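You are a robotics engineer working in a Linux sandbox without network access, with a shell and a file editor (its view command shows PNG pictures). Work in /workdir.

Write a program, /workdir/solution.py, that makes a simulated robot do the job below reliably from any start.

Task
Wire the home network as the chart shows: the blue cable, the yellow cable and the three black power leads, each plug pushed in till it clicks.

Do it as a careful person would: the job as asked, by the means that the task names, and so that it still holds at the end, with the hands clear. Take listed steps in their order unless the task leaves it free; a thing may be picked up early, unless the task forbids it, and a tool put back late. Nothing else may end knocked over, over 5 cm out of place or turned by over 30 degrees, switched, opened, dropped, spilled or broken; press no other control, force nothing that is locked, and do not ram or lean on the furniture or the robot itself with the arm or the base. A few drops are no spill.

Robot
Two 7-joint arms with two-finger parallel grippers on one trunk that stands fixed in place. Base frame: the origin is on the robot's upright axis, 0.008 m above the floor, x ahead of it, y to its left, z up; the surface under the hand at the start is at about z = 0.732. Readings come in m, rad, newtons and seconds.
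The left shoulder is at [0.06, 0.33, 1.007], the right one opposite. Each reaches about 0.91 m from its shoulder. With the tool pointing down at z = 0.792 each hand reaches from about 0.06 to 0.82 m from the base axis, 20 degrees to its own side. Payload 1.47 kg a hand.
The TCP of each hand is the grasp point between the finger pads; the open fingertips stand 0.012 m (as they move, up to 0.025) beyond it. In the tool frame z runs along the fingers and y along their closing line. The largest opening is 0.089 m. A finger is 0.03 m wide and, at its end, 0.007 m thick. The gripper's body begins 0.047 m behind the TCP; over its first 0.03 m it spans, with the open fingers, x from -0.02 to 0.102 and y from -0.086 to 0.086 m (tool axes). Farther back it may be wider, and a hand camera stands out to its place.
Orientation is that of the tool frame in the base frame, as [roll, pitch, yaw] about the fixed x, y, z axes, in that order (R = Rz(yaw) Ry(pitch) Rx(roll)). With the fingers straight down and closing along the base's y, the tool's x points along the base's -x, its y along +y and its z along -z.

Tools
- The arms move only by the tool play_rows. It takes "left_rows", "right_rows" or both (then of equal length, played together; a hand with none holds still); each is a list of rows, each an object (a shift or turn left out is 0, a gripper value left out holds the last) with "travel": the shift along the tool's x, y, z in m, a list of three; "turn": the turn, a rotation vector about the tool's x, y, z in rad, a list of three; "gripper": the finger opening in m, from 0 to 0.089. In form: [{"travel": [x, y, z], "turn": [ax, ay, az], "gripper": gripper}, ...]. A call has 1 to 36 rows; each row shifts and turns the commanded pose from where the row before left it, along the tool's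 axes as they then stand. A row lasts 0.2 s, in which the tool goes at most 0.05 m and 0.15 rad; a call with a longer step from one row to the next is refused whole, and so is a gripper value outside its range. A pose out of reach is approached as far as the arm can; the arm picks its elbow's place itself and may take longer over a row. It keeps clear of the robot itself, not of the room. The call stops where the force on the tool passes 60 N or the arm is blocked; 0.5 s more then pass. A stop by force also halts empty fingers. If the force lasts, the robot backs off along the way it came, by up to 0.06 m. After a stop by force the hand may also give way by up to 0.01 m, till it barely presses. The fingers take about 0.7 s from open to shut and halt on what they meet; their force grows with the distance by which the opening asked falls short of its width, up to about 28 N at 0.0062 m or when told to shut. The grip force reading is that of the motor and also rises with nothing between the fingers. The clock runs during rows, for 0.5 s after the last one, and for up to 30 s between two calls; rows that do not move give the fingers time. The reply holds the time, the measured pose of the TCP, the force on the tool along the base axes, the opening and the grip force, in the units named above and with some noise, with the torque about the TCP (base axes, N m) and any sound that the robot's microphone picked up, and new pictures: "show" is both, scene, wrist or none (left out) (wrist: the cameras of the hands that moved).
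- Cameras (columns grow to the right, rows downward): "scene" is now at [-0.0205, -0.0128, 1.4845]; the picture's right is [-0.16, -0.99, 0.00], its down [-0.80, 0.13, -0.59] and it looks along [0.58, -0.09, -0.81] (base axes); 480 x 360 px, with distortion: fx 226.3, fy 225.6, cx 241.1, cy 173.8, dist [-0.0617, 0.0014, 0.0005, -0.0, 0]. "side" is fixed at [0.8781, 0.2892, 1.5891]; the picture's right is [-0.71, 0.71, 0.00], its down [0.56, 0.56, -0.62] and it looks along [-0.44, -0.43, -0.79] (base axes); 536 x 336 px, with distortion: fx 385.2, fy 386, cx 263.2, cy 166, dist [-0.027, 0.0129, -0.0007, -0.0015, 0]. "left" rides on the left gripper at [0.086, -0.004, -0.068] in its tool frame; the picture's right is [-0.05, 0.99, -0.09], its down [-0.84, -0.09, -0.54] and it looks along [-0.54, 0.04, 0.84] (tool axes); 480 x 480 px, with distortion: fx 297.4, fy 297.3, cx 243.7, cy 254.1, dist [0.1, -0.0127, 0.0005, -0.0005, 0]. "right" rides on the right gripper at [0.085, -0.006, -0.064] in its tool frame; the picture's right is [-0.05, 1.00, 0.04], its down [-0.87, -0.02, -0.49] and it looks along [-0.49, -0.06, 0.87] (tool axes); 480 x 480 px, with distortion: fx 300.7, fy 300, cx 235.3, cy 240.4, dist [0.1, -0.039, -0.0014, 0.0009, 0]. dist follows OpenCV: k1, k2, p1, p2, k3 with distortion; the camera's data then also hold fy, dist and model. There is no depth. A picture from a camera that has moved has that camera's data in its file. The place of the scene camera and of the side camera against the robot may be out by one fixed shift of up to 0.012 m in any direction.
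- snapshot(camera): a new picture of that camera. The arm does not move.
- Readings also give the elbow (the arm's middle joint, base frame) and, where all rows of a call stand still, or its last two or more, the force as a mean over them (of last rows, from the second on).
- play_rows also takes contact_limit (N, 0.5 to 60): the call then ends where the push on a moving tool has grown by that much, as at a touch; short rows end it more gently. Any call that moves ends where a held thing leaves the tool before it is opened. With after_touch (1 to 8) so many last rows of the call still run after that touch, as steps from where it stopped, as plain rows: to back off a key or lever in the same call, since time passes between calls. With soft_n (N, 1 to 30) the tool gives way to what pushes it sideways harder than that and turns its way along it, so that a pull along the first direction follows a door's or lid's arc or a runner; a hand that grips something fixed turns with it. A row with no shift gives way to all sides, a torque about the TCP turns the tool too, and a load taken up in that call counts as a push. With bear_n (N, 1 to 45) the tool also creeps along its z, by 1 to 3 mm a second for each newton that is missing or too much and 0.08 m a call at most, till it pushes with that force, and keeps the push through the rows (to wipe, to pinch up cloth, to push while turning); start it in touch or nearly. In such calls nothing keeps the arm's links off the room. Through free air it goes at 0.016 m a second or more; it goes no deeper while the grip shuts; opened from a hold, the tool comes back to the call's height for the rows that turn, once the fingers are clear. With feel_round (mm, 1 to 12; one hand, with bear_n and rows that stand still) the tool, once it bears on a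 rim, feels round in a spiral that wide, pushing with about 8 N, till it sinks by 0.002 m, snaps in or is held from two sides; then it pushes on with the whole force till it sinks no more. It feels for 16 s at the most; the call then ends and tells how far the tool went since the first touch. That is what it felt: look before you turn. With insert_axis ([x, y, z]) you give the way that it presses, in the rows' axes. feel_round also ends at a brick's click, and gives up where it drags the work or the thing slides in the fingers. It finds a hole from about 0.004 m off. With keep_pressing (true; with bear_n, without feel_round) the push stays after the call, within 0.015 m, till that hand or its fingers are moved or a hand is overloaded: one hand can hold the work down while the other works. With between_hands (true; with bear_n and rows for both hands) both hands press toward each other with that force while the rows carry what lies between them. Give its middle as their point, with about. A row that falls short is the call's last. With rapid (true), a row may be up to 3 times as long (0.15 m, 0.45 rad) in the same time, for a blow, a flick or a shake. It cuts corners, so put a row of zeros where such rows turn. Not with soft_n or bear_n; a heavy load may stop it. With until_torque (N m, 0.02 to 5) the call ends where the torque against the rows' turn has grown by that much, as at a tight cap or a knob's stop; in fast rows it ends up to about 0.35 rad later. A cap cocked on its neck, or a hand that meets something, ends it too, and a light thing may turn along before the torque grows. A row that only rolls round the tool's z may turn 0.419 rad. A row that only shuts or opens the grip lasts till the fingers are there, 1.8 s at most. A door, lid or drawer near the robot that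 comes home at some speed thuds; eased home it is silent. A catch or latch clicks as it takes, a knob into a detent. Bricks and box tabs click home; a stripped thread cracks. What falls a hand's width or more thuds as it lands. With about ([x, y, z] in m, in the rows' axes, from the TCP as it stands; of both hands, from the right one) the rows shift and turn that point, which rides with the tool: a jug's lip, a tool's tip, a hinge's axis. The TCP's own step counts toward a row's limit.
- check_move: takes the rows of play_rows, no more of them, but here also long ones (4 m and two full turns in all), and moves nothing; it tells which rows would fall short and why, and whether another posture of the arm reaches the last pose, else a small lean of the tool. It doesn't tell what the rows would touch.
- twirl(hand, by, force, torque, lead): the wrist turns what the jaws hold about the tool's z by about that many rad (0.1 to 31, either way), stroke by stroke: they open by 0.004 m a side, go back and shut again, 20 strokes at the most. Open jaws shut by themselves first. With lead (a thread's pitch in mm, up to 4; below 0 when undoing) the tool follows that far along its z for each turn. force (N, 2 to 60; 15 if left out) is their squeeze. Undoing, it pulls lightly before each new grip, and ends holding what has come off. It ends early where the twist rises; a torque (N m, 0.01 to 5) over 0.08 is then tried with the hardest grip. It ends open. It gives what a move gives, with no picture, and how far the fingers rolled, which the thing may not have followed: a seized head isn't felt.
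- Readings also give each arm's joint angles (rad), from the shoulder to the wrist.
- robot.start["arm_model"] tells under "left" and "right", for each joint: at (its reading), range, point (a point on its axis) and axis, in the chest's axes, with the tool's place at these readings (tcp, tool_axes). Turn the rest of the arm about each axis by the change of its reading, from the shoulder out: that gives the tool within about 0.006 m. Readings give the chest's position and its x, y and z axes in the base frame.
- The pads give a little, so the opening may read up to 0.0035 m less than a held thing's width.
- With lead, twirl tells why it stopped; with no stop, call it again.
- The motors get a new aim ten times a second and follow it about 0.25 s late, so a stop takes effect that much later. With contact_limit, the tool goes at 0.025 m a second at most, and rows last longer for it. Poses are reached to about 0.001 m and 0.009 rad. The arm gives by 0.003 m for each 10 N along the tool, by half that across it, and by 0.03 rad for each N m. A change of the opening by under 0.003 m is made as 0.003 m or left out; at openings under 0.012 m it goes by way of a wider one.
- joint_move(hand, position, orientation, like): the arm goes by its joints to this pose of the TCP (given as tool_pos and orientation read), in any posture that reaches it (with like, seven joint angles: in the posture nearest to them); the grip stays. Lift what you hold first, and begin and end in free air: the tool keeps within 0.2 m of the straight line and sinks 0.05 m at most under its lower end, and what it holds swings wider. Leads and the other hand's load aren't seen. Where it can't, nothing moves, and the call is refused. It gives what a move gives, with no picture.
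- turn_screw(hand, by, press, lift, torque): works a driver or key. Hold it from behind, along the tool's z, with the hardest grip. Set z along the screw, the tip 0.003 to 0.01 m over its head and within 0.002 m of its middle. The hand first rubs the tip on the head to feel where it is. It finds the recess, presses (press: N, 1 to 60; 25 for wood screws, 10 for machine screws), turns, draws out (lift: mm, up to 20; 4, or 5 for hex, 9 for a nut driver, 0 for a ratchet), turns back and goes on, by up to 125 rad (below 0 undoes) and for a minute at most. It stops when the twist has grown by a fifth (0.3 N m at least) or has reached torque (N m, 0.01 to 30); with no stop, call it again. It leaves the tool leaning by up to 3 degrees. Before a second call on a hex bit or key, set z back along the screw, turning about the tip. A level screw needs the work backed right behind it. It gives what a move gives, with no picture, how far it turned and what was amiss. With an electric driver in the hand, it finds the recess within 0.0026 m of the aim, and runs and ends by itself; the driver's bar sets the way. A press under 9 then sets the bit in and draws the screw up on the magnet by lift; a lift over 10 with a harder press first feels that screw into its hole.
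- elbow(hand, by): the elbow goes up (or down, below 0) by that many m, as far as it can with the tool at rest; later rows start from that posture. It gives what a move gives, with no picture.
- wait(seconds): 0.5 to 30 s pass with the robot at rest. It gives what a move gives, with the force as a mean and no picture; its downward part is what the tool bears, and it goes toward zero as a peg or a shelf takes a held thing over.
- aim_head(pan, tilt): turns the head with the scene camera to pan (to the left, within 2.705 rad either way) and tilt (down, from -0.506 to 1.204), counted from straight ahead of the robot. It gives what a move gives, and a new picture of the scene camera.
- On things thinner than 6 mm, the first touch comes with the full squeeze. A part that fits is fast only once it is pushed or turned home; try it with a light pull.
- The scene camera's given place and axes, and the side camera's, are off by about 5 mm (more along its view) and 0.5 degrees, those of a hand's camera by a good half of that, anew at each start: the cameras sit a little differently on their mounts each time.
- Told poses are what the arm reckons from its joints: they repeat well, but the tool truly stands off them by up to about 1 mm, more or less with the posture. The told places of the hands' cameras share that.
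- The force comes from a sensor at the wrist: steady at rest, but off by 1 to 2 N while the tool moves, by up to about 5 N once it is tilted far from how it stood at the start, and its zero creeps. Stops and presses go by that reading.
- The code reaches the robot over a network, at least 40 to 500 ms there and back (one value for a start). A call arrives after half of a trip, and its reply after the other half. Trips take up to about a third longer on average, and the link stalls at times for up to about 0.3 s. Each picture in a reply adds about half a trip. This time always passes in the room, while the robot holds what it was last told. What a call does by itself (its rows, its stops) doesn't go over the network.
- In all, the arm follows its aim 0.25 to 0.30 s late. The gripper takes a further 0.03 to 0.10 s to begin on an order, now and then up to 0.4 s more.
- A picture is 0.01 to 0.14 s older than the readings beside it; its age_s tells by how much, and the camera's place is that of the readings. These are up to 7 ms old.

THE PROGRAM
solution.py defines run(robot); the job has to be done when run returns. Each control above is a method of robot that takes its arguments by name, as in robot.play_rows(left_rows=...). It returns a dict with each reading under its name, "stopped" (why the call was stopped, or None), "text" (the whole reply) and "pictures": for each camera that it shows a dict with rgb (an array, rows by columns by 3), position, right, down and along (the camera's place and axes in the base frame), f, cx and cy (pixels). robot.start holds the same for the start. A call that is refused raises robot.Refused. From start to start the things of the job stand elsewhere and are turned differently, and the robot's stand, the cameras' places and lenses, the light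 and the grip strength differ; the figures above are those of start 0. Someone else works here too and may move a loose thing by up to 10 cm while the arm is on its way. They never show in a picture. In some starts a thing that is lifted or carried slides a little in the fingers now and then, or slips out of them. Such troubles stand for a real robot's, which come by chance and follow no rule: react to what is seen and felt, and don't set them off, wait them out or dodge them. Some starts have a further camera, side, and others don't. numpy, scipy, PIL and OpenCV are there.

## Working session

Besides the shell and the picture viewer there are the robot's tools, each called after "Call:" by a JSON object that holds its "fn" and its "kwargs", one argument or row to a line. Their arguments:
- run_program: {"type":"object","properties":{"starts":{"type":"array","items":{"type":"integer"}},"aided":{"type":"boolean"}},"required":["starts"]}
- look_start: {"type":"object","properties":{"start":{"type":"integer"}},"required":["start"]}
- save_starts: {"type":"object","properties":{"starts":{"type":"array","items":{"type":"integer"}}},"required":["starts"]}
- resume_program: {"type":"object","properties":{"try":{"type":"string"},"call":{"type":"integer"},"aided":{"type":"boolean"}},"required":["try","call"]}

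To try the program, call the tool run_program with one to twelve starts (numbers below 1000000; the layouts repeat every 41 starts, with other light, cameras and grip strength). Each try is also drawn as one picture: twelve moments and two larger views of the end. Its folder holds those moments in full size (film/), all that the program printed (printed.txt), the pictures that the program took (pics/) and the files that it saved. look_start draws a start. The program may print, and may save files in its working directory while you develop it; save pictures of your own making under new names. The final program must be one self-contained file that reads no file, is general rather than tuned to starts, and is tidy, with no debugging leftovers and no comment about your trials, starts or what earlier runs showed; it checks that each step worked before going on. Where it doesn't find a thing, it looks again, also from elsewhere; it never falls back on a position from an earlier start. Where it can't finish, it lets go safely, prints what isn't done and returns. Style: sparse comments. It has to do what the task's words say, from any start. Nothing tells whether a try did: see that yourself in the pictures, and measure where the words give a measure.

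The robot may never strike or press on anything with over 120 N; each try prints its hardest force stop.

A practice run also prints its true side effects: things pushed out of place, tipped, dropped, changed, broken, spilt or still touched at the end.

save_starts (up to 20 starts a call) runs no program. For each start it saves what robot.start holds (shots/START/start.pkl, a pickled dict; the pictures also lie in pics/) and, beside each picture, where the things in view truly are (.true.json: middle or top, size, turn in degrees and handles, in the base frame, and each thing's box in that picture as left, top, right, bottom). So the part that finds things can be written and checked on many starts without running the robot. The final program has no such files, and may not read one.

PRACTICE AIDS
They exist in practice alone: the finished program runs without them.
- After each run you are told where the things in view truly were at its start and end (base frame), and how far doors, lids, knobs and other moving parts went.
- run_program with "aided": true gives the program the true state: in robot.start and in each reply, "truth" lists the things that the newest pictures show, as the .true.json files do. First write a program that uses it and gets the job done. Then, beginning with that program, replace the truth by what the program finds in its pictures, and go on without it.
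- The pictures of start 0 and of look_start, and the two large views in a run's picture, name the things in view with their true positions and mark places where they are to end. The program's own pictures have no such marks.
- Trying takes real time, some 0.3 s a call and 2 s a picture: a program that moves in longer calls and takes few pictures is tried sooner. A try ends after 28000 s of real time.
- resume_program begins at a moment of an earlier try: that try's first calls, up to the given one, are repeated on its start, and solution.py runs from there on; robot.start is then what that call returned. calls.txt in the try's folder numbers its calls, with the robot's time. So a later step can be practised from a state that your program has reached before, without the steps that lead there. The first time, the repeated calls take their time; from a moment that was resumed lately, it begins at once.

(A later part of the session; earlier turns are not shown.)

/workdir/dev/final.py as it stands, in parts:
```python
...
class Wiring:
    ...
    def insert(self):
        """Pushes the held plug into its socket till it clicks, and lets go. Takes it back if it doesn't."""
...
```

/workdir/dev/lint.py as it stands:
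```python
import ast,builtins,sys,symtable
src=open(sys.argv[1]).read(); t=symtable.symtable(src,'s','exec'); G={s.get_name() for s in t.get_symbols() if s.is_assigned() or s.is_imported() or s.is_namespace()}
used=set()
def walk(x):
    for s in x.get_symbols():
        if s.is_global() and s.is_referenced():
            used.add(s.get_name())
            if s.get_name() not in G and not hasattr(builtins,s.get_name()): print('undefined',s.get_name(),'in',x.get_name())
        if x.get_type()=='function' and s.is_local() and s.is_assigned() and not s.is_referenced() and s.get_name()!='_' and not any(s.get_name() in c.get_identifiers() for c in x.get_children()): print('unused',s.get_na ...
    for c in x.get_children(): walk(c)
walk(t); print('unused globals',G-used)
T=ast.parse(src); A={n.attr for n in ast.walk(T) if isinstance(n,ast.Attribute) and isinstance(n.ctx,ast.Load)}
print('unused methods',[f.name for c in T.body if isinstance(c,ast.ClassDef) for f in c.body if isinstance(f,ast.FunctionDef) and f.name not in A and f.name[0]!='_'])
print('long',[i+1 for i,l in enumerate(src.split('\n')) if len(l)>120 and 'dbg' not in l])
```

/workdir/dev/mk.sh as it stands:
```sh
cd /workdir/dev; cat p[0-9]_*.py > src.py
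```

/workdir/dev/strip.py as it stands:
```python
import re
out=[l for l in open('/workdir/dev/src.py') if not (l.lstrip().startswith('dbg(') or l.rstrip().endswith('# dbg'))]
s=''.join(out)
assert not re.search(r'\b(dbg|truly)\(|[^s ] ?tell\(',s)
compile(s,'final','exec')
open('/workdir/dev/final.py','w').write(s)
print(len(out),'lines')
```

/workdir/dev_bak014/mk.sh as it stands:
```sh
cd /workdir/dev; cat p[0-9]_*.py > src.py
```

```bash
cd /workdir/dev; cat p7_job.py
```

```text
# ---------------------------------------------------------------- the job

class Wiring:
    def __init__(self, robot):
        self.arms = Arms(robot)
        self.bench = None
        self.sockets = np.zeros((len(SOCKET_Y), 3))
        self.links = []
        self.plugs = [Plug(colour, end=end) for colour in ['black'] * 3 + ['yellow', 'blue'] for end in HANDS]
        self.leads = Leads(self.plugs)
        self.views, self.mirages, self.visits, self.grasps = [], [], [], []
        self.hold, self.pops = None, 0

    # ---- getting about

    def camera(self, hand, along, out, up, tilt):
        return stance(self.bench.point(along, out, up), self.bench.yaw, tilt, of=self.arms.eye[hand])

    def aside(self, hand):
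        return self.camera(hand, 0.35 - SIDE[hand] * 0.55, 0.24, 0.29, 0.0)

    def over(self, hand, goal, height=0.115):
        """A way to the goal that keeps the hand high, and away from the devices while it turns."""
        start, ends = self.arms.now[hand], []
        turning = abs(goal[3] - start[3]) > 0.3
        for one in (start, goal):
            _, out, up = self.bench.coordinates(one[:3])
            high = self.arms.in_reach(hand, moved(one, UP * max(0, height - up)))
            ends.append([high, moved(high, self.bench.out * max(0, 0.09 - out) * turning)])
        way = [start] + ends[0] + ends[1][::-1] + [goal]
        return [b for a, b in zip(way, way[1:]) if np.abs(a - b).max() > 0.001][:-1] + [goal]

    def look(self, goals):
        goals = {hand: self.arms.in_reach(hand, goal) for hand, goal in goals.items()}
        if not self.arms.move({hand: self.over(hand, goal) for hand, goal in goals.items()}, opening=OPEN, look=True):
            for hand, goal in goals.items():
                self.arms.guarded(hand, self.over(hand, goal), 0.02, 15)
        return [paint(self.arms.view(hand), self.bench) for hand in goals]

    def look_closely(self, hand, point):
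        """Three views of a point, by this hand if it reaches far enough."""
        along, out, up = self.bench.coordinates(point)

        def goals():
            return [self.camera(hand, along + SIDE[hand] * aside, np.clip(out + nearer, 0.075, 0.33), up + 0.188, tilt)
                    for aside, nearer, tilt in ((-0.07, 0.08, -0.05), (0.07, 0.08, -0.05), (0, -0.02, -0.22))]
        if self.arms.stretch(hand, np.array(goals())).max() > 1.03:
            hand = self.nearest_hand(point)
        self.park(OTHER[hand])
        return [self.look({hand: goal})[0] for goal in goals()]

    def park(self, *hands):
        ways = {hand: self.over(hand, self.aside(hand)) for hand in hands
                if np.abs(self.aside(hand) - self.arms.now[hand]).max() > 0.03}
        if ways and not self.arms.move(ways):
            for hand in ways:
                if np.linalg.norm((self.aside(hand) - self.arms.now[hand])[:3]) > 0.15:
                    dbg('RESET', hand)
                    self.arms.reset(hand)
                    self.arms.move({hand: [self.aside(hand)]})

    def withdraw(self, hand):
        """Takes the empty hand up. A cord that has caught on the fingers is shed by moving them."""
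        arms = self.arms
        arms.move({hand: [backed(arms.now[hand], 0.035)]}, step=0.02)
        top = moved(arms.now[hand], UP * max(0.005, 0.115 - self.bench.coordinates(arms.now[hand][:3])[2]))
        for opening in (0, OPEN, PINCH):
            if arms.guarded(hand, [arms.in_reach(hand, top, 0.34)], 0.02, 7):
                return
            dbg('SNARED', arms.force(hand))
            arms.grip(hand, opening)

    def taken(self):
        return [self.bench.coordinates(self.sockets[plug.socket])[0] for plug in self.plugs if plug.seated]

    def nearest_hand(self, point):
        """The nearer hand, unless the point is too near its shoulder."""
        stretch = {hand: self.arms.stretch(hand, stance(point, 0.0, of=TIP)) for hand in HANDS}
        near, far = sorted(HANDS, key=stretch.get)
        return far if stretch[near] < 0.255 and stretch[far] < 1.02 else near

    # ---- getting to know the place

    def find_devices(self):
        for hand in HANDS:
            self.arms.ease(hand)
        for x, y, z, tilt in ((0.36, 0.25, 1.04, 0.1), (0.42, 0.2, 1.08, 0.15), (0.32, 0.3, 1.1, 0.1)):
            self.arms.move({hand: [stance(np.array([x, SIDE[hand] * y - 0.03, z]), 0.0, tilt)] for hand in HANDS},
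                           opening=OPEN, look=True)
            for hand in HANDS:
                self.arms.calibrate(hand)
            row, match = find_row([self.arms.view(hand) for hand in HANDS])
            dbg('row', row, match)
            if match > 0.25:
                self.bench = Bench(row, row[2] - SOCKET_HEIGHT)
                if self.measure_sockets():
                    return
        raise Stuck('the devices were not found')

    def measure_sockets(self):
        matches = np.zeros(len(SOCKET_Y))
        for devices in ((0, 2), (1, 3)):
            readings = {hand: [] for hand in HANDS}
            for aside, *rest in ((-0.04, 0.15, 0.14, 0.42), (0, 0.105, 0.195, 0.1), (0.04, 0.15, 0.14, 0.42)):
                self.look({hand: self.camera(hand, aside - SOCKET_Y[SOCKET_DEVICE == device].mean(), *rest)
                           for hand, device in zip(HANDS, devices)})
                for hand in HANDS:
                    self.arms.calibrate(hand)
                    readings[hand].append(self.arms.reading)
            for hand, device in zip(HANDS, devices):
                views, own = [self.arms.view(hand, reading) for reading in readings[hand]], SOCKET_DEVICE == device
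                self.sockets[own], matches[own] = find_sockets(views, self.bench.row, device)
        x, y, z = self.sockets.T
        line = np.polyfit(y, x, 1)
        dbg('sockets', matches, (np.polyval(line, y) - x) * 1000, (z - z.mean()) * 1000, np.diff(y) * -1000)
        if matches.mean() < 0.7 or np.abs(np.polyval(line, y) - x).max() > 0.004 or np.ptp(z) > 0.007:
            return False
        row = np.array([np.polyval(line, y[0]), y[0], z.mean(), -np.arctan(line[0])])
        self.bench = Bench(row, row[2] - SOCKET_HEIGHT)
        return True

    def read_links(self):
        readings = []
        for hand, along, out in (('left', 0.3, 0.15), ('left', 0.38, 0.17), ('left', 0.24, 0.13),
                                 ('right', 0.46, 0.13), ('right', 0.38, 0.15), ('right', 0.32, 0.19)):
            self.park(OTHER[hand])
            links = read_chart(self.look({hand: self.camera(hand, along, out, 0.27, 0.85)})[0], self.bench.row)
            dbg('chart', links)
            if links:
                readings.append(sorted(links, key=lambda link: link[1:]))
                if readings.count(readings[-1]) > 1:
                    break
        if not readings:
            raise Stuck('the chart could not be read')
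        self.links = max(readings, key=readings.count)

    def touch_table(self):
        """Finds the table's height with the fingers, at a bare spot for each hand."""
        heights = []
        for hand in HANDS:
            self.park(OTHER[hand])
            spots = self.bench.point(*lattice(0.35 - SIDE[hand] * np.arange(0.1, 0.38, 0.02),
                                              np.arange(0.07, 0.25, 0.01), [0]).T)
            stances = stance(spots, self.bench.yaw, of=TIP)
            cost = crowding(self.views, np.c_[spots, stances[:, 3]]) + self.arms.strain(hand, stances)
            down = stances[cost.argmin()]
            self.arms.move({hand: self.over(hand, moved(down, UP * 0.025))}, opening=0.015)
            self.arms.guarded(hand, [moved(down, UP * 0.005)], 0.004, 5)
            if not self.arms.guarded(hand, [moved(down, UP * -0.007)], 0.001, 3.5):
                heights.append(self.arms.now[hand][2] - TIP[2] - 0.0006)
            dbg('touch', hand, heights, self.bench.table, self.arms.reading[hand + '_contact_force'])
            self.withdraw(hand)
        heights = [h for h in heights if abs(h - self.bench.table) < 0.005 and h < min(heights) + 0.0022]
        if heights:
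            self.bench = Bench(self.bench.row, np.mean(heights))

    # ---- finding plugs

    def loose(self, colour=None):
        return [plug for plug in self.plugs if not plug.seated and colour in (None, plug.colour)]

    def survey(self):
        """Looks over the table, checks the seated plugs and finds the loose ones."""
        bench, self.views, widened, pops = self.bench, [], False, self.unchecked_pops()
        for aside, *rest in ((0.35, 0.27, 0.27, -0.15), (0.15, 0.27, 0.27, -0.15),
                             (0.15, 0.21, 0.25, 0.05), (0.35, 0.21, 0.25, 0.05)):
            self.views += self.look({hand: self.camera(hand, 0.35 - SIDE[hand] * aside, *rest) for hand in HANDS})
        self.check_seats(pops)
        for colour in filter(self.loose, KINDS):
            plugs, found = self.loose(colour), []
            for least, region, steep in SEARCHES:
                if sum(one.match > 0.5 for one in found) < len(plugs):
                    if region[0] > 0 and not widened:
                        self.views, widened = self.views + self.look({'right': self.aside('right')}), True
                    more = find_plugs(self.views, colour, bench.grid(*region), steep=steep)
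                    found = distinct(found + [one for one in more if one.match > min(0.7, least + self.distrust(one))])
            self.identify(plugs, found)
            dbg('survey', colour, np.round([f.match for f in found[:9]], 2), [tell(self, p) for p in plugs])
        for plug in self.loose():
            if plug.home is None and plug.match:
                plug.home = bench.coordinates(plug.place)[0]
            if plug.match and plug.match > 0.5 + self.distrust(plug):
                plug.trusted = plug.pose
        self.leads.check_lengths()
        for hand in HANDS:
            self.arms.ease(hand)

    def identify(self, plugs, found):
        """Tells the found plugs apart. One that stays lost takes a doubtful find, for a closer look to decide."""
        lost = [plug for plug in plugs if plug.pose is not None and not plug.match]
        for pair in follow(plugs, found, self.bench):
            dbg('MIX', [tell(self, p) for p in pair])
            self.leads.mix(*pair)
        doubtful = [one for one in found if all(one.pose is not plug.pose for plug in plugs)]
        for plug, one in zip([plug for plug in lost if not plug.match], doubtful):
            plug.pose, plug.match = one.pose, one.match
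            dbg('DOUBTFUL')

    def distrust(self, found):
        """Dark things beyond the free table look like plugs, and so do some on it that a closer look has ruled out."""
        _, out, up = self.bench.coordinates(found.place)
        beyond = self.bench.margin(found.place) < 0.003 or out < 0.002 and up < 0.02
        return 0.3 * (beyond and found.colour == 'black') + 0.2 * count_near(self.mirages, found.place, 0.008)

    def unchecked_pops(self):
        return self.arms.sounds.count('pop') - self.pops

    def check_seats(self, pops):
        """After the sound of a plug coming out, sees which socket is empty."""
        shown = {plug: in_socket(self.views, self.bench, plug.colour, self.sockets[plug.socket])
                 for plug in self.plugs if plug.seated}
        for plug in sorted(shown, key=shown.get)[:pops]:
            dbg('UNSEATED', plug.socket, {p.socket: round(v, 2) for p, v in shown.items()})
            plug.seated = shown[plug] > 0.3
        self.pops += pops

    def inspect(self, hand, plug):
        """Measures a plug from close by. Returns the views, and whether they show it."""
        along, out, up = self.bench.coordinates(plug.place)
        up = up if plug.match else 0.007
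        views = self.look_closely(hand, self.bench.point(along, out, up))
        near = span(0.016, 0.002)
        grid = self.bench.point(along + near, out + near[:, None], up)
        alike = [other for other in self.plugs if other.colour == plug.colour and other.pose is not None]
        found = [one for one in find_plugs(views, plug.colour, grid, close=True, steep=True)
                 if one.match > 0.3 and plug is min(alike, key=lambda known: np.linalg.norm(one.place - known.place))]
        if not found:
            dbg('inspect: none')
            self.mirages.append(plug.place)
            return views, False
        best = max(found, key=lambda one: one.match - 20 * np.linalg.norm((one.place - plug.place)[:2]))
        raw = best.pose.copy()  # dbg
        settle(views, self.bench, best)
        plug.pose, plug.match = best.pose, best.match
        dbg('inspect', tell(self, plug, True), 'raw', round((raw[2] - self.bench.table) * 1000, 1), raw[4:])
        return views, True

    def haul_up(self, colour):
        """Draws back a cord of this colour that runs over the table's edge. Tells whether there was one."""
        edge = np.r_[lattice([-0.092], np.arange(0.0, 0.296, 0.002), [0.003]),
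                     lattice(np.arange(-0.092, 0.85, 0.002), [0.296], [0.003])]
        spots = self.bench.point(*edge.T)
        shown = known_mean(seen(self.views, colour, spots)) * (np.abs(edge[:, 0] - 0.8) > 0.015)
        for plug in self.loose(colour):
            if plug.match:
                shown[np.linalg.norm(spots - plug.place, axis=1) < 0.1] = 0
        k = shown.argmax()
        dbg('haul', colour, edge[k], shown[k])
        if shown[k] > 0.4:
            inward, along = self.bench.point(MIDDLE, 0.05, 0) - spots[k], np.clip(edge[k, 0], 0.1, 0.61)
            hanging, arc = KINDS[colour].length - 0.33, np.array([0, 0.8, 1.5])
            way = self.bench.point(along + np.copysign(max(hanging, 0.21), MIDDLE - along) * np.sin(arc),
                                   np.linspace(0.29 - 0.85 * hanging, 0.21 - 0.45 * hanging, 3), hanging * np.cos(arc))
            self.drag(colour, np.r_[spots[k], np.arctan2(inward[1], inward[0])], way, 1.5)
        return shown[k] > 0.4

    # ---- taking and laying down

    def reaches_socket(self, hand, plug, yaw, tilt):
        mouth = self.sockets[plug.socket] + self.bench.out * 0.012
        at = np.atleast_2d(stance(mouth, yaw, tilt, of=TIP))
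        return (self.arms.stretch(hand, at) < 1) & (clearance(self.bench, [], at, 0.015, 0.0) > 0)

    def hand_for(self, plug):
        """The hand that best reaches both the plug and its socket, else the one nearest the plug."""
        effort = {}
        for hand in HANDS:
            stretch = self.arms.stretch(hand, stance(plug.place, plug.pose[3], 0.25, of=TIP))
            if stretch < 1 and self.reaches_socket(hand, plug, self.bench.yaw, 0.25)[0]:
                effort[hand] = stretch + (SIDE[hand] * wrap(plug.pose[3] - self.bench.yaw) < -0.5)
        return min(effort, key=effort.get) if effort else self.nearest_hand(plug.place)

    def choose_grasp(self, hand, plug, views, to_use):
        """The best way to take the plug that the arm reaches, if there is one."""
        arms, bench, grasps = self.arms, self.bench, []
< truncated lines 278-472 >
...xis).mean() > 0.6:
                self.tow(plug, views, 0.14)

    def tow(self, plug, close_views, longest):
        """Drags a plug to a freer place by its cord, a caught one out from under the cords that cross it.

        Tells whether there was a place to take the cord.
        """
        bench, views = self.bench, close_views + self.views
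        further = plug.caught * min(0.25, abs((plug.place - self.sockets[plug.socket]) @ bench.along))
        plug.caught = False
        cord = trace_cord(views, bench, plug, longest + further / 2)[2:]
        if not len(cord):
            return False
        hand = self.nearest_hand(plug.place)
        stances = cord_grasps(hand, bench, cord)
        leash = np.linalg.norm(cord[:, :3] - plug.place, axis=1)
        cost = np.abs(leash - 0.8 * further) + 2 * clutter(views, stances + np.r_[UP * 0.002, 0, 0, 0], PINCH)
        cost += clearance(bench, self.taken(), stances, PINCH) < 0.004
        cost += (bench.margin(cord[:, :3]) < 0.018) + self.arms.strain(hand, stances)
        cost += 0.1 * count_near(self.grasps, cord[:, :3], 0.012)
        k = cost.argmin()
        dbg('tow cord', len(cord), 'leash', leash[k], 'cost', cost[k], bench.coordinates(cord[k, :3]))
        if cost[k] > 0.6:
            return False
        self.grasps.append(cord[k, :3])
        way = cord[k, :3] - plug.place
        turn, travel = lattice(span(1.2, 0.1), np.arange(0.04, 0.095, 0.01) + 0.4 * further).T
        yaws = np.arctan2(way[1], way[0]) + turn
        places = np.r_[plug.place[:2], bench.table + 0.003] + heading(yaws) * travel[:, None]
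        ends = places + heading(yaws) * leash[k]
        along, out, _ = bench.coordinates(ends)
        cost = (travel + 0.03 * np.abs(turn) + 1.5 * crowding(views, np.c_[places, yaws])
                + 4 * np.maximum(0, 0.075 - bench.coordinates(places)[1])
                + 10 * np.maximum(0, np.maximum(np.abs(out - 0.15) - 0.08, np.abs(along - 0.35) - 0.39)))
        j = cost.argmin()
        dbg('tow to', bench.coordinates(places[j]), along[j], out[j], turn[j], cost[j])
        return self.drag(plug.colour, cord[k], ends[[j]] + UP * 0.012)

    def drag(self, colour, spot, way, swing=0.3):
        """Pinches a cord near the spot (x, y, z, heading) and draws it along the way. Tells whether it got at it."""
        bench, arms, hand = self.bench, self.arms, self.nearest_hand(spot[:3])
        if clearance(bench, self.taken(), cord_grasps(hand, bench, spot[None]), PINCH)[0] < 0.004:
            hand = OTHER[hand]
        spot, match = fit_cord(self.look_closely(hand, spot[:3]), bench, colour, spot, swing)
        pinch = cord_grasps(hand, bench, spot[None])[0]
        dbg('cord', bench.coordinates(spot[:3]), spot[3], match)
        if match < 0.35 or clearance(bench, self.taken(), pinch[None], PINCH)[0] < 0:
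            return False
        x, y, _ = way[0] - spot[:3]
        yaw = pinch[3] + wrap(np.arctan2(y, x) - spot[3]) / 2 - bench.yaw
        yaw = bench.yaw + SIDE[hand] * max(-0.5, SIDE[hand] * yaw)
        if arms.move({hand: self.over(hand, backed(pinch, 0.04))}, 0.03, PINCH):
            if arms.guarded(hand, [backed(pinch, 0.004)], 0.004, 6):
                arms.guarded(hand, [backed(pinch, -0.003)], 0.001, 3.5)
            arms.move({hand: [backed(arms.now[hand], 0.0003)]})
            width = arms.grip(hand, 0)
            dbg('pinch', width, arms.now[hand][2] - pinch[2], arms.force(hand))
            if width > 0.0015:
                arms.guarded(hand, [backed(pinch, 0.015), *stance(way, yaw, of=TIP)], 0.012, 8)
                arms.guarded(hand, [backed(arms.now[hand], pinch[2] + 0.007 - arms.now[hand][2])], 0.004, 5)
            arms.grip(hand, PINCH + 0.006)
        self.withdraw(hand)
        return True

    # ---- telling the black leads apart

    def tug(self):
        """Draws the held plug outward, while the other hand watches, till it shows which far plug is on its cord."""
        bench, hold, leads = self.bench, self.hold, self.leads
        plug, watcher, length = hold.plug, OTHER[hold.hand], hold.plug.kind.length
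        others = [other for other in self.loose(plug.colour) if other.end != plug.end and other.match]
        middle = np.mean([bench.coordinates(other.place)[0] for other in others] + [0.35 - SIDE[watcher] * 0.3])
        grid = bench.grid(middle - 0.28, middle + 0.28, 0.004, 0.32, 0.007)

        def watch():
            if others:
                follow(others, find_plugs([paint(self.arms.view(watcher), bench)], plug.colour, grid), bench, 0.04)
            return {other: other.place for other in others if other.match}
        self.look({watcher: self.camera(watcher, middle, 0.28, 0.32, 0.05)})
        before = watch()
        tip, yaw = self.held()
        along, out, _ = bench.coordinates(tip)
        yaw += wrap(bench.yaw + SIDE[hold.hand] * np.pi / 2 - yaw)
        far = [other.place for other in leads.partners(plug) if other.home]
        outward, out = -SIDE[hold.hand], np.clip(out, 0.08, 0.16)
        for tip in bench.point(np.arange(along, 0.35 + outward * 0.54, outward * 0.02), out, 0.035):
            if far and np.linalg.norm(far - tip, axis=1).max() < length - 0.02:
                continue
            arrived = self.arms.guarded(hold.hand, [hold.at(tip, yaw)], 0.01, 6)
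            self.held()
            if not self.holding():
                return
            now = watch()
            leads.check_lengths()
            taut = [other for other in leads.partners(plug)
                    if other.match and np.linalg.norm(other.place - plug.place) > length - 0.045]
            came = {other: (now[other] - before[other]) @ bench.along * outward for other in now if other in before}
            drawn = [other for other in taut if (came.get(other, 0) > 0.045 if arrived else other.seated)]
            dbg('tug', arrived, tell(self, plug), [(tell(self, o), round(came.get(o, 0) * 1000), round(np.linalg.norm(o.place - plug.place) * 1000)) for o in others], len(leads.orders))
            if len(drawn) == 1:
                leads.join(plug, drawn[0])
            if not arrived or len(leads.partners(plug)) == 1:
                dbg('PAIRS', [(tell(self, a), tell(self, b)) for a, b in leads.pairs()[:3]], len(leads.orders))
                return

    # ---- plugging in

    def before_socket(self, out, up=0.0):
        """The stance for the held plug's tip, nose up by as much as the arm will give under the push."""
        return self.hold.at(self.sockets[self.hold.plug.socket] + self.bench.out * out + UP * up, self.bench.yaw, 0.02)

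    def depth(self):
        return (self.sockets[self.hold.plug.socket] - self.held()[0]) @ self.bench.out

    def bear(self, force, pitches=(), **options):
        """Presses the plug toward its socket, giving way sideways. Rocking it through pitches frees it if it wedges."""
        arms, hand = self.arms, self.hold.hand
        axes = self.bench.axes @ tool_axes(*arms.now[hand][3:])
        give = self.bench.axes @ arms.force(hand) * [0.0001, 0, 0.0002] @ axes
        turns = rocking(axes, np.maximum(pitches, -0.1 - arms.now[hand][4])) if pitches else np.zeros((4, 3))
        rows = [{'travel': (give / 6).tolist()} if 'feel_round' not in options else {}] * 6
        arms.call('play_rows', **{hand + '_rows': rows + [{'turn': turn.tolist()} for turn in turns]},
                  bear_n=force, about=self.hold.tip.tolist(), insert_axis=(-axes[1]).tolist(), **options)
        dbg('push', ('F' if options else 'R' if pitches else 'B') + str(force), 'depth %.1f' % (self.depth() * 1000), truly(self))

    def press_home(self):
        """Presses ever harder, feeling for the hole where the plug stands on its rim. Tells whether it clicked."""
        arms, nose, clicks = self.arms, self.hold.plug.kind.nose, self.arms.sounds.count('snap')

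        def clicked():
            return arms.sounds.count('snap') > clicks
        arms.guarded(self.hold.hand, [self.before_socket(-nose - 0.006)], 0.002, 12)
        dbg('push', 14, 'depth %.1f' % (self.depth() * 1000), truly(self))
        entered, jams = 0.3 * nose, 0
        for rise in (0.0, 0.003, -0.003, None):
            for press in PRESSES:
                if not clicked() and entered < self.depth() < nose + 0.004:
                    self.bear(*press)
            jams += self.depth() > entered
            if clicked() or rise is None or jams > 1 or self.depth() > nose + 0.002:
                return clicked()
            self.draw_back(0.004)
            arms.guarded(self.hold.hand, [self.before_socket(0.004, rise)], 0.003, 25)
            self.bear(12, feel_round=6)
            entered = 0.0 if 'sank' in str(arms.reading['stopped']) else 0.0018

    def draw_back(self, out):
        hand = self.hold.hand
        self.arms.move({hand: [moved(self.arms.now[hand], self.bench.out * (self.depth() + out))]}, step=0.003)

    def insert(self):
        """Pushes the held plug into its socket till it clicks, and lets go. Takes it back if it doesn't."""
        hold, at = self.hold, self.before_socket
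        if not hold.firm or not self.reaches_socket(hold.hand, hold.plug, *at(0)[3:5])[0]:
            return
        if self.carry(at(0.08, 0.02), at(0.012, 0.018), at(0.008)):
            self.arms.guarded(hold.hand, [at(0.004)], 0.003, 10)
            dbg('before', tell(self, hold.plug, True), truly(self))
            hold.plug.seated = self.press_home()
            if hold.plug.seated:
                dbg('SEATED', hold.plug.socket)
                self.release()
                return
            self.draw_back(0.03)
            self.carry(moved(hold.grasp.stance, UP * 0.04))
        elif self.holding():
            hold.plug.caught = True
            self.carry(moved(hold.grasp.stance, UP * 0.02))
            self.set_down()

    # ---- the whole job

    def assign(self):
        """Gives each plug its socket: the leads go to the links in their order along the row."""
        free = [link for link in self.links if not any(p.seated and p.socket in link[1:] for p in self.plugs)]
        for left, right in sorted(self.leads.pairs(), key=lambda pair: pair[1].home or 1):
            seated = {plug.socket for plug in (left, right) if plug.seated}
            link = next(one for one in (self.links if seated else free) if one[0] == left.colour and seated <= set(one))
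            free = [one for one in free if one != link]
            left.socket, right.socket = link[1:]

    def turn(self, plug):
        """The order of work. Plugs that cross over go early, while the cords they may catch on are slack."""
        link = next(link for link in self.links if plug.socket in link[1:])
        side = int(-SOCKET_Y[list(link[1:])].mean() > MIDDLE)
        far = plug.end != HANDS[side]
        return side if far and plug.colour == 'black' else 2 + 2 * side + far

    def in_the_way(self, plug):
        def hinders(other):
            rides = self.turn(plug) < 2 and other.colour == 'black' and not other.shifts and crosses(plug, other)
            return rides or under_cord(self.bench, plug, other.place)
        return [other for other in self.loose() if other is not plug and plug.match and other.match
                and other.shifts < 3 and hinders(other)]

    def stranded(self, first):
        """The plugs that lie against the plank, or may go over the table's edge by themselves or as the first moves."""
        def at_risk(plug):
            hangs = self.bench.margin(plug.place - TAIL * plug.axis) < 0.012 and plug in self.leads.partners(first)
            return hangs or self.bench.coordinates(plug.place)[1] < 0.03 or self.bench.margin(plug.place) < 0.016
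        return [plug for plug in self.loose() if plug.match and plug.shifts < 6 and at_risk(plug)]

    def looped_in(self, plug):
        """Whether a network plug lies within the loop of the other network cable."""
        loop = [other for other in self.plugs if other.colour not in ('black', plug.colour)]
        return (plug.colour != 'black' and all(other.seated for other in loop)
                and any(under_cord(self.bench, other, plug.place, 0.005) for other in loop))

    def beside(self, plug):
        """The plugs that may have been in the fingers' way, once a plug has been missed."""
        return [other for other in self.loose() if other is not plug and plug.match and other.match
                and other.shifts < 3 and self.misses(plug) and np.linalg.norm(other.place - plug.place) < 0.05]

    def urgency(self, plug):
        """A plug that keeps failing is put off, and with it the far end of a stiff cord, which would shove it."""
        ends = [plug] if plug.colour == 'black' else self.loose(plug.colour)
        rivals = sum(self.turn(other) == self.turn(plug) for other in self.in_the_way(plug))
        return (max(end.tries for end in ends) // 6, self.turn(plug), rivals,
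                self.bench.coordinates(plug.place)[1] if plug.match else 1)

    def step(self):
        """Gets the next plug one step on."""
        self.assign()
        plug = min(self.loose(), key=self.urgency)
        stranded = self.stranded(plug)[:1]
        if stranded and stranded == self.loose('yellow'):     # laid down again, it would spring back
            plug = stranded.pop()
            plug.shifts += 1
        socket, others = plug.socket, stranded or self.in_the_way(plug)
        others = self.beside((others + [plug])[0]) + others
        if others:
            other = min(others, key=lambda one: one.shifts)
            other.shifts += 1
            if self.fetch(other, False):
                self.lay_down(None if other is plug else plug)
            return
        plug.tries += 1 if plug.match else 2
        if not plug.match and (self.haul_up(plug.colour) or plug.pose is None):
            return
        plug.caught |= plug.tries == 1 and self.looped_in(plug)
        if self.fetch(plug, True):
            self.assign()
            if plug.socket == socket and len(self.leads.partners(plug)) == 1:
                self.insert()
        if self.hold:
            self.lay_down()

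    def work(self):
        self.find_devices()
        self.read_links()
        self.survey()
        self.touch_table()
        for _ in range(80):
            if all(plug.tries >= 24 for plug in self.loose()):
                if not self.unchecked_pops():
                    return
            else:
                try:
                    self.step()
                except self.arms.robot.Refused as reason:
                    print('A move was refused:', reason)
                    self.set_down()
            self.survey()

    def finish(self):
        self.set_down()
        if self.bench:
            self.park(*HANDS)


def run(robot):
    job = Wiring(robot)
    for part in (job.work, job.finish):
        try:
            part()
        except Exception as reason:
            print('Stopped:', repr(reason))
    for plug in job.loose():
        print('Not done: a %s plug is not plugged in' % plug.colour)
```

```bash
cd /workdir/dev; sh mk.sh; python3 strip.py; python3 lint.py final.py | grep -v "^unused [a-z_]* in"; cp final.py ../solution.py; grep -n -i -E "dbg|truth|tell\(|truly|open\(|pickle" ../solution.py; wc -l ../solution.py; python3 -c "import sys; sys.path.insert(0,'/workdir'); import solution; print('ok')"; cp final.py final_031.py; mkdir -p bak031; cp p?_*.py bak031/; for s in 722 764 806 848 890 932 974 1016 1058 1100 1142 1184; do echo -n "$s:$((s%41)) "; done
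```

```text
1731 lines
unused globals {'run'}
unused methods []
long []
187:    """How far the camera truly sits from its told place, going by the open fingers; and the fit's quality."""
1731 ../solution.py
ok
722:25 764:26 806:27 848:28 890:29 932:30 974:31 1016:32 1058:33 1100:34 1142:35 1184:36 
```

Call:
{"fn": "run_program", "kwargs": {
  "starts": [722,764,806,848,890,932,974,1016,1058,1100,1142,1184]
}}

```text
start 722: the program ran to its end; ended at 967 s after 424 calls; force stops 0; side effects: none; picture: runs/031_start722/film.png
truly, at the start (base frame, m): blue network cable middle [0.414, 0.013, 0.738]; blue network plug middle [0.379, 0.267, 0.739], turned -41.0 degrees; blue network plug middle [0.364, -0.247, 0.738], turned 138.0 degrees; yellow network cable middle [0.334, 0.05, 0.735]; yellow network plug middle [0.302, 0.259, 0.738], turned 27.0 degrees; yellow network plug middle [0.287, -0.163, 0.738], turned 174.0 degrees; black power lead middle [0.46, 0.039, 0.734]; black power plug middle [0.415, 0.306, 0.738], turned 36.0 degrees; black power plug middle [0.481, -0.215, 0.738], turned 180.0 degrees; black power lead middle [0.438, -0.095, 0.735]; black power plug middle [0.428, 0.158, 0.738], turned 41.0 degrees; black power plug middle [0.419, -0.355, 0.738], turned 147.0 degrees; black power lead middle [0.497, -0.041, 0.734]; black power plug middle [0.513, 0.235, 0.738], turned -15.0 degrees; black power plug middle [0.56, -0.309, 0.738], turned -167.0 degrees
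truly, at the end (base frame, m): blue network cable middle [0.429, -0.148, 0.753]; blue network plug middle [0.547, 0.047, 0.775], turned -88.0 degrees; blue network plug middle [0.56, -0.33, 0.775], turned -89.0 degrees; yellow network cable middle [0.427, 0.164, 0.755]; yellow network plug middle [0.541, 0.226, 0.775], turned -89.0 degrees; yellow network plug middle [0.544, 0.135, 0.776], turned -87.0 degrees; black power lead middle [0.465, 0.066, 0.744]; black power plug middle [0.537, 0.286, 0.775], turned -88.0 degrees; black power plug middle [0.55, -0.093, 0.776], turned -88.0 degrees; black power lead middle [0.43, -0.203, 0.746]; black power plug middle [0.554, -0.189, 0.776], turned -88.0 degrees; black power plug middle [0.557, -0.284, 0.775], turned 174.0 degrees; black power lead middle [0.437, -0.077, 0.747]; black power plug middle [0.547, 0.001, 0.775], turned -89.0 degrees; black power plug middle [0.552, -0.141, 0.775], turned -42.0 degrees

start 764: the program ran to its end; ended at 722 s after 309 calls; force stops 0; side effects: none; picture: runs/031_start764/film.png
truly, at the start (base frame, m): blue network cable middle [0.431, -0.128, 0.734]; blue network plug middle [0.38, 0.168, 0.737], turned 8.0 degrees; blue network plug middle [0.479, -0.42, 0.737], turned -156.0 degrees; yellow network cable middle [0.431, 0.076, 0.733]; yellow network plug middle [0.455, 0.297, 0.737], turned -16.0 degrees; yellow network plug middle [0.41, -0.147, 0.737], turned 173.0 degrees; black power lead middle [0.477, 0.061, 0.735]; black power plug middle [0.49, 0.311, 0.736], turned 39.0 degrees; black power plug middle [0.486, -0.175, 0.737], turned 157.0 degrees; black power lead middle [0.542, -0.035, 0.733]; black power plug middle [0.562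, 0.236, 0.736], turned -30.0 degrees; black power plug middle [0.463, -0.293, 0.736], turned 152.0 degrees; black power lead middle [0.642, -0.14, 0.733]; black power plug middle [0.677, 0.139, 0.736], turned -5.0 degrees; black power plug middle [0.63, -0.421, 0.736], turned 175.0 degrees
truly, at the end (base frame, m): blue network cable middle [0.526, -0.127, 0.748]; blue network plug middle [0.667, 0.054, 0.774], turned -94.0 degrees; blue network plug middle [0.639, -0.321, 0.774], turned -95.0 degrees; yellow network cable middle [0.564, 0.177, 0.753]; yellow network plug middle [0.681, 0.233, 0.774], turned -95.0 degrees; yellow network plug middle [0.674, 0.142, 0.774], turned -94.0 degrees; black power lead middle [0.58, 0.082, 0.744]; black power plug middle [0.684, 0.292, 0.774], turned -94.0 degrees; black power plug middle [0.655, -0.085, 0.774], turned -95.0 degrees; black power lead middle [0.57, -0.055, 0.746]; black power plug middle [0.662, 0.009, 0.774], turned -95.0 degrees; black power plug middle [0.651, -0.133, 0.775], turned -94.0 degrees; black power lead middle [0.598, -0.17, 0.75]; black power plug middle [0.648, -0.181, 0.774], turned -95.0 degrees; black power plug middle [0.641, -0.276, 0.774], turned 86.0 degrees

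start 806: the program ran to its end; ended at 878 s after 350 calls; force stops 0; side effects: none; picture: runs/031_start806/film.png
truly, at the start (base frame, m): blue network cable middle [0.287, -0.043, 0.744]; blue network plug middle [0.277, 0.258, 0.747], turned 16.0 degrees; blue network plug middle [0.275, -0.346, 0.747], turned 180.0 degrees; yellow network cable middle [0.365, 0.224, 0.744]; yellow network plug middle [0.305, 0.429, 0.747], turned 30.0 degrees; yellow network plug middle [0.336, 0.009, 0.747], turned 162.0 degrees; black power lead middle [0.497, 0.152, 0.743]; black power plug middle [0.45, 0.424, 0.747], turned -2.0 degrees; black power plug middle [0.54, -0.122, 0.747], turned -171.0 degrees; black power lead middle [0.468, 0.154, 0.745]; black power plug middle [0.488, 0.432, 0.747], turned 3.0 degrees; black power plug middle [0.458, -0.126, 0.747], turned -179.0 degrees; black power lead middle [0.446, 0.054, 0.745]; black power plug middle [0.431, 0.328, 0.747], turned 4.0 degrees; black power plug middle [0.444, -0.207, 0.748], turned -146.0 degrees
truly, at the end (base frame, m): blue network cable middle [0.428, -0.008, 0.759]; blue network plug middle [0.54, 0.187, 0.785], turned -86.0 degrees; blue network plug middle [0.567, -0.189, 0.785], turned -86.0 degrees; yellow network cable middle [0.414, 0.306, 0.764]; yellow network plug middle [0.527, 0.366, 0.784], turned -86.0 degrees; yellow network plug middle [0.532, 0.275, 0.784], turned -86.0 degrees; black power lead middle [0.497, 0.122, 0.757]; black power plug middle [0.552, -0.001, 0.785], turned 93.0 degrees; black power lead middle [0.465, 0.193, 0.758]; black power plug middle [0.521, 0.425, 0.785], turned -86.0 degrees; black power plug middle [0.548, 0.047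, 0.785], turned -85.0 degrees; black power lead middle [0.485, 0.002, 0.765]; black power plug middle [0.562, -0.143, 0.785], turned -86.0 degrees

start 848: the program ran to its end; ended at 1144 s after 439 calls; force stops 0; side effects: none; picture: runs/031_start848/film.png
truly, at the start (base frame, m): blue network cable middle [0.327, -0.14, 0.745]; blue network plug middle [0.326, 0.155, 0.748], turned -16.0 degrees; blue network plug middle [0.337, -0.433, 0.748], turned -159.0 degrees; yellow network cable middle [0.343, 0.061, 0.744]; yellow network plug middle [0.369, 0.278, 0.748], turned -19.0 degrees; yellow network plug middle [0.388, -0.152, 0.748], turned -157.0 degrees; black power lead middle [0.368, 0.011, 0.744]; black power plug middle [0.426, 0.269, 0.747], turned -6.0 degrees; black power plug middle [0.309, -0.25, 0.747], turned 145.0 degrees; black power lead middle [0.488, -0.036, 0.744]; black power plug middle [0.478, 0.23, 0.747], turned 27.0 degrees; black power plug middle [0.387, -0.268, 0.747], turned 133.0 degrees; black power lead middle [0.515, -0.084, 0.744]; black power plug middle [0.555, 0.188, 0.747], turned -8.0 degrees; black power plug middle [0.5, -0.361, 0.747], turned 172.0 degrees
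truly, at the end (base frame, m): blue network cable middle [0.462, -0.113, 0.76]; blue network plug middle [0.573, 0.042, 0.785], turned -95.0 degrees; blue network plug middle [0.538, -0.333, 0.785], turned -94.0 degrees; yellow network cable middle [0.469, 0.178, 0.764]; yellow network plug middle [0.59, 0.221, 0.785], turned -96.0 degrees; yellow network plug middle [0.581, 0.13, 0.785], turned -95.0 degrees; black power lead middle [0.486, 0.073, 0.755]; black power plug middle [0.593, 0.28, 0.785], turned -95.0 degrees; black power plug middle [0.558, -0.097, 0.785], turned -96.0 degrees; black power lead middle [0.551, -0.065, 0.758]; black power plug middle [0.567, -0.003, 0.785], turned -95.0 degrees; black power plug middle [0.554, -0.145, 0.785], turned -95.0 degrees; black power lead middle [0.519, -0.172, 0.761]; black power plug middle [0.549, -0.192, 0.785], turned -96.0 degrees; black power plug middle [0.541, -0.287, 0.785], turned 85.0 degrees

start 890: the program ran to its end; ended at 1137 s after 478 calls; force stops 0; side effects: none; picture: runs/031_start890/film.png
truly, at the start (base frame, m): blue network cable middle [0.281, -0.112, 0.735]; blue network plug middle [0.265, 0.19, 0.738], turned 6.0 degrees; blue network plug middle [0.299, -0.411, 0.738], turned -165.0 degrees; yellow network cable middle [0.3, -0.033, 0.735]; yellow network plug middle [0.296, 0.186, 0.738], turned -21.0 degrees; yellow network plug middle [0.329, -0.254, 0.738], turned -179.0 degrees; black power lead middle [0.465, -0.157, 0.737]; black power plug middle [0.457, 0.092, 0.738], turned 29.0 degrees; black power plug middle [0.44, -0.416, 0.738], turned -168.0 degrees; black power lead middle [0.491, -0.056, 0.734]; black power plug middle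 [0.522, 0.221, 0.738], turned -12.0 degrees; black power plug middle [0.524, -0.31, 0.738], turned -133.0 degrees; black power lead middle [0.45, 0.039, 0.735]; black power plug middle [0.325, 0.267, 0.738], turned 67.0 degrees; black power plug middle [0.543, -0.221, 0.738], turned -156.0 degrees
truly, at the end (base frame, m): blue network cable middle [0.431, -0.153, 0.75]; blue network plug middle [0.536, 0.046, 0.776], turned -84.0 degrees; blue network plug middle [0.577, -0.329, 0.775], turned -85.0 degrees; yellow network cable middle [0.41, 0.147, 0.755]; yellow network plug middle [0.517, 0.224, 0.776], turned -84.0 degrees; yellow network plug middle [0.527, 0.134, 0.776], turned -84.0 degrees; black power lead middle [0.487, -0.196, 0.753]; black power plug middle [0.56, -0.189, 0.776], turned -85.0 degrees; black power plug middle [0.57, -0.283, 0.776], turned 28.0 degrees; black power lead middle [0.469, -0.127, 0.745]; black power plug middle [0.54, 0.0, 0.776], turned -84.0 degrees; black power plug middle [0.555, -0.141, 0.776], turned -83.0 degrees; black power lead middle [0.432, 0.071, 0.746]; black power plug middle [0.509, 0.283, 0.775], turned -84.0 degrees; black power plug middle [0.549, -0.094, 0.775], turned -83.0 degrees

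start 932: the program ran to its end; ended at 1106 s after 450 calls; force stops 0; side effects: none; picture: runs/031_start932/film.png
truly, at the start (base frame, m): blue network cable middle [0.49, 0.002, 0.752]; blue network plug middle [0.452, 0.295, 0.755], turned 23.0 degrees; blue network plug middle [0.536, -0.291, 0.755], turned 174.0 degrees; yellow network cable middle [0.435, 0.056, 0.752]; yellow network plug middle [0.385, 0.267, 0.755], turned 12.0 degrees; yellow network plug middle [0.425, -0.163, 0.755], turned 168.0 degrees; black power lead middle [0.482, -0.121, 0.751]; black power plug middle [0.469, 0.16, 0.755], turned 2.0 degrees; black power plug middle [0.496, -0.402, 0.755], turned -177.0 degrees; black power lead middle [0.599, -0.025, 0.752]; black power plug middle [0.511, 0.229, 0.755], turned 31.0 degrees; black power plug middle [0.673, -0.29, 0.755], turned -150.0 degrees; black power lead middle [0.572, -0.101, 0.751]; black power plug middle [0.624, 0.155, 0.755], turned -20.0 degrees; black power plug middle [0.548, -0.346, 0.755], turned 114.0 degrees
truly, at the end (base frame, m): blue network cable middle [0.539, -0.138, 0.766]; blue network plug middle [0.645, 0.059, 0.793], turned -86.0 degrees; blue network plug middle [0.673, -0.316, 0.793], turned -87.0 degrees; yellow network cable middle [0.524, 0.157, 0.777]; yellow network plug middle [0.631, 0.238, 0.793], turned -86.0 degrees; yellow network plug middle [0.638, 0.147, 0.793], turned -85.0 degrees; black power lead middle [0.546, -0.185, 0.766]; black power plug middle [0.66, -0.176, 0.793], turned -86.0 degrees; black power plug middle [0.668, -0.271, 0.793], turned -86.0 degrees; black power lead middle [0.575, 0.079, 0.772]; black power plug middle [0.625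, 0.297, 0.793], turned 94.0 degrees; black power plug middle [0.654, -0.081, 0.793], turned -86.0 degrees; black power lead middle [0.576, -0.099, 0.768]; black power plug middle [0.647, 0.013, 0.793], turned -86.0 degrees; black power plug middle [0.657, -0.129, 0.793], turned -85.0 degrees

start 974: the program ran to its end; ended at 1094 s after 393 calls; force stops 0; side effects: none; picture: runs/031_start974/film.png
truly, at the start (base frame, m): blue network cable middle [0.33, -0.022, 0.742]; blue network plug middle [0.273, 0.254, 0.745], turned 40.0 degrees; blue network plug middle [0.354, -0.303, 0.745], turned -148.0 degrees; yellow network cable middle [0.364, 0.096, 0.742]; yellow network plug middle [0.314, 0.309, 0.745], turned 22.0 degrees; yellow network plug middle [0.351, -0.124, 0.745], turned 167.0 degrees; black power lead middle [0.401, 0.047, 0.741]; black power plug middle [0.354, 0.298, 0.745], turned 50.0 degrees; black power plug middle [0.422, -0.213, 0.745], turned -149.0 degrees; black power lead middle [0.481, 0.14, 0.742]; black power plug middle [0.405, 0.381, 0.745], turned -33.0 degrees; black power plug middle [0.553, -0.121, 0.745], turned -166.0 degrees; black power lead middle [0.468, 0.127, 0.741]; black power plug middle [0.523, 0.379, 0.745], turned 39.0 degrees; black power plug middle [0.474, -0.107, 0.745], turned -123.0 degrees
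truly, at the end (base frame, m): blue network cable middle [0.428, -0.033, 0.757]; blue network plug middle [0.547, 0.159, 0.783], turned -88.0 degrees; blue network plug middle [0.561, -0.218, 0.782], turned -88.0 degrees; yellow network cable middle [0.426, 0.284, 0.762]; yellow network plug middle [0.541, 0.338, 0.783], turned -89.0 degrees; yellow network plug middle [0.544, 0.247, 0.782], turned -88.0 degrees; black power lead middle [0.462, -0.067, 0.764]; black power plug middle [0.553, -0.077, 0.783], turned -88.0 degrees; black power plug middle [0.558, -0.172, 0.783], turned 162.0 degrees; black power lead middle [0.49, 0.084, 0.755]; black power plug middle [0.547, 0.113, 0.783], turned -89.0 degrees; black power plug middle [0.552, -0.029, 0.783], turned -88.0 degrees; black power lead middle [0.443, 0.197, 0.753]; black power plug middle [0.537, 0.398, 0.783], turned -88.0 degrees; black power plug middle [0.55, 0.019, 0.782], turned -87.0 degrees

start 1016: the program ran to its end; ended at 837 s after 357 calls; force stops 0; side effects: none; picture: runs/031_start1016/film.png
truly, at the start (base frame, m): blue network cable middle [0.314, -0.007, 0.74]; blue network plug middle [0.407, 0.27, 0.744], turned -36.0 degrees; blue network plug middle [0.288, -0.306, 0.744], turned 179.0 degrees; yellow network cable middle [0.397, 0.061, 0.74]; yellow network plug middle [0.498, 0.259, 0.744], turned -31.0 degrees; yellow network plug middle [0.325, -0.149, 0.744], turned 164.0 degrees; black power lead middle [0.443, -0.153, 0.739]; black power plug middle [0.495, 0.117, 0.743], turned -13.0 degrees; black power plug middle [0.418, -0.431, 0.743], turned 166.0 degrees; black power lead middle [0.42, -0.082, 0.742]; black power plug middle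 [0.392, 0.182, 0.743], turned 1.0 degrees; black power plug middle [0.404, -0.336, 0.743], turned -127.0 degrees; black power lead middle [0.522, -0.11, 0.739]; black power plug middle [0.562, 0.165, 0.743], turned 5.0 degrees; black power plug middle [0.521, -0.387, 0.743], turned 179.0 degrees
truly, at the end (base frame, m): blue network cable middle [0.409, -0.201, 0.755]; blue network plug middle [0.552, -0.029, 0.781], turned -95.0 degrees; blue network plug middle [0.519, -0.404, 0.781], turned -96.0 degrees; yellow network cable middle [0.446, 0.108, 0.759]; yellow network plug middle [0.567, 0.149, 0.781], turned -95.0 degrees; yellow network plug middle [0.559, 0.059, 0.781], turned -94.0 degrees; black power lead middle [0.441, -0.227, 0.76]; black power plug middle [0.53, -0.264, 0.781], turned -96.0 degrees; black power plug middle [0.52, -0.358, 0.781], turned -3.0 degrees; black power lead middle [0.457, 0.005, 0.756]; black power plug middle [0.57, 0.209, 0.781], turned -94.0 degrees; black power plug middle [0.538, -0.168, 0.781], turned -95.0 degrees; black power lead middle [0.435, -0.104, 0.756]; black power plug middle [0.546, -0.074, 0.781], turned -95.0 degrees; black power plug middle [0.534, -0.216, 0.781], turned -95.0 degrees

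start 1058: the simulator could not run this start; take another

start 1100: the program ran to its end; ended at 931 s after 416 calls; force stops 0; side effects: none; picture: runs/031_start1100/film.png
truly, at the start (base frame, m): blue network cable middle [0.303, -0.024, 0.737]; blue network plug middle [0.289, 0.256, 0.741], turned -27.0 degrees; blue network plug middle [0.399, -0.307, 0.741], turned -167.0 degrees; yellow network cable middle [0.419, 0.058, 0.737]; yellow network plug middle [0.419, 0.279, 0.741], turned -3.0 degrees; yellow network plug middle [0.467, -0.156, 0.741], turned -158.0 degrees; black power lead middle [0.394, -0.048, 0.736]; black power plug middle [0.391, 0.202, 0.74], turned 6.0 degrees; black power plug middle [0.455, -0.313, 0.74], turned -165.0 degrees; black power lead middle [0.463, 0.045, 0.737]; black power plug middle [0.473, 0.309, 0.74], turned -24.0 degrees; black power plug middle [0.551, -0.21, 0.74], turned -166.0 degrees; black power lead middle [0.516, -0.045, 0.736]; black power plug middle [0.495, 0.235, 0.74], turned 4.0 degrees; black power plug middle [0.539, -0.325, 0.74], turned -176.0 degrees
truly, at the end (base frame, m): blue network cable middle [0.459, -0.133, 0.753]; blue network plug middle [0.563, 0.067, 0.778], turned -83.0 degrees; blue network plug middle [0.606, -0.307, 0.778], turned -84.0 degrees; yellow network cable middle [0.435, 0.174, 0.757]; yellow network plug middle [0.542, 0.245, 0.778], turned -84.0 degrees; yellow network plug middle [0.552, 0.155, 0.778], turned -83.0 degrees; black power lead middle [0.465, 0.01, 0.756]; black power plug middle [0.566, 0.022, 0.778], turned -84.0 degrees; black power plug middle [0.582, -0.119, 0.778], turned -84.0 degrees; black power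 lead middle [0.448, 0.097, 0.749]; black power plug middle [0.534, 0.305, 0.778], turned -83.0 degrees; black power plug middle [0.577, -0.072, 0.778], turned -83.0 degrees; black power lead middle [0.502, -0.144, 0.756]; black power plug middle [0.599, -0.262, 0.778], turned 97.0 degrees

start 1142: the program ran to its end; ended at 786 s after 322 calls; force stops 0; side effects: none; picture: runs/031_start1142/film.png
truly, at the start (base frame, m): blue network cable middle [0.342, 0.031, 0.738]; blue network plug middle [0.278, 0.326, 0.741], turned 10.0 degrees; blue network plug middle [0.365, -0.268, 0.741], turned 177.0 degrees; yellow network cable middle [0.443, 0.252, 0.738]; yellow network plug middle [0.466, 0.473, 0.741], turned -15.0 degrees; yellow network plug middle [0.429, 0.03, 0.742], turned 173.0 degrees; black power lead middle [0.546, -0.06, 0.737]; black power plug middle [0.517, 0.2, 0.741], turned -10.0 degrees; black power plug middle [0.452, -0.292, 0.741], turned 143.0 degrees; black power lead middle [0.391, 0.135, 0.737]; black power plug middle [0.36, 0.382, 0.741], turned -55.0 degrees; black power plug middle [0.411, -0.12, 0.741], turned 154.0 degrees; black power lead middle [0.509, 0.092, 0.737]; black power plug middle [0.502, 0.351, 0.741], turned 9.0 degrees; black power plug middle [0.482, -0.174, 0.741], turned 163.0 degrees
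truly, at the end (base frame, m): blue network cable middle [0.459, -0.007, 0.753]; blue network plug middle [0.569, 0.191, 0.779], turned -85.0 degrees; blue network plug middle [0.6, -0.184, 0.779], turned -85.0 degrees; yellow network cable middle [0.444, 0.301, 0.758]; yellow network plug middle [0.553, 0.37, 0.779], turned -85.0 degrees; yellow network plug middle [0.561, 0.279, 0.779], turned -85.0 degrees; black power lead middle [0.547, -0.041, 0.756]; black power plug middle [0.587, -0.044, 0.779], turned -85.0 degrees; black power plug middle [0.595, -0.138, 0.779], turned -85.0 degrees; black power lead middle [0.465, 0.234, 0.75]; black power plug middle [0.547, 0.43, 0.779], turned -85.0 degrees; black power plug middle [0.579, 0.052, 0.779], turned -85.0 degrees; black power lead middle [0.51, 0.098, 0.754]; black power plug middle [0.571, 0.146, 0.779], turned -85.0 degrees; black power plug middle [0.583, 0.004, 0.779], turned -27.0 degrees

start 1184: the program ran to its end; ended at 790 s after 330 calls; force stops 0; side effects: none; picture: runs/031_start1184/film.png
truly, at the start (base frame, m): blue network cable middle [0.491, -0.147, 0.754]; blue network plug middle [0.398, 0.132, 0.756], turned 11.0 degrees; blue network plug middle [0.5, -0.437, 0.756], turned 164.0 degrees; yellow network cable middle [0.45, 0.101, 0.756]; yellow network plug middle [0.422, 0.314, 0.757], turned 25.0 degrees; yellow network plug middle [0.418, -0.117, 0.757], turned 169.0 degrees; black power lead middle [0.474, 0.02, 0.752]; black power plug middle [0.476, 0.299, 0.756], turned 0.0 degrees; black power plug middle [0.487, -0.258, 0.756], turned 169.0 degrees; black power lead middle [0.611, -0.083, 0.752]; black power plug middle [0.565, 0.186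, 0.756], turned -15.0 degrees; black power plug middle [0.694, -0.35, 0.756], turned -164.0 degrees; black power lead middle [0.572, 0.013, 0.754]; black power plug middle [0.504, 0.263, 0.756], turned 13.0 degrees; black power plug middle [0.617, -0.251, 0.756], turned -150.0 degrees
truly, at the end (base frame, m): blue network cable middle [0.574, -0.131, 0.768]; blue network plug middle [0.668, 0.057, 0.794], turned -86.0 degrees; blue network plug middle [0.694, -0.319, 0.794], turned -86.0 degrees; yellow network cable middle [0.544, 0.177, 0.773]; yellow network plug middle [0.656, 0.235, 0.794], turned -87.0 degrees; yellow network plug middle [0.663, 0.144, 0.794], turned -86.0 degrees; black power lead middle [0.572, 0.075, 0.765]; black power plug middle [0.651, 0.295, 0.794], turned -86.0 degrees; black power plug middle [0.676, -0.083, 0.794], turned -86.0 degrees; black power lead middle [0.628, -0.145, 0.782]; black power plug middle [0.681, -0.179, 0.794], turned -86.0 degrees; black power plug middle [0.689, -0.274, 0.794], turned -86.0 degrees; black power lead middle [0.621, -0.035, 0.768]; black power plug middle [0.67, 0.011, 0.794], turned -86.0 degrees; black power plug middle [0.679, -0.131, 0.794], turned -86.0 degrees
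```

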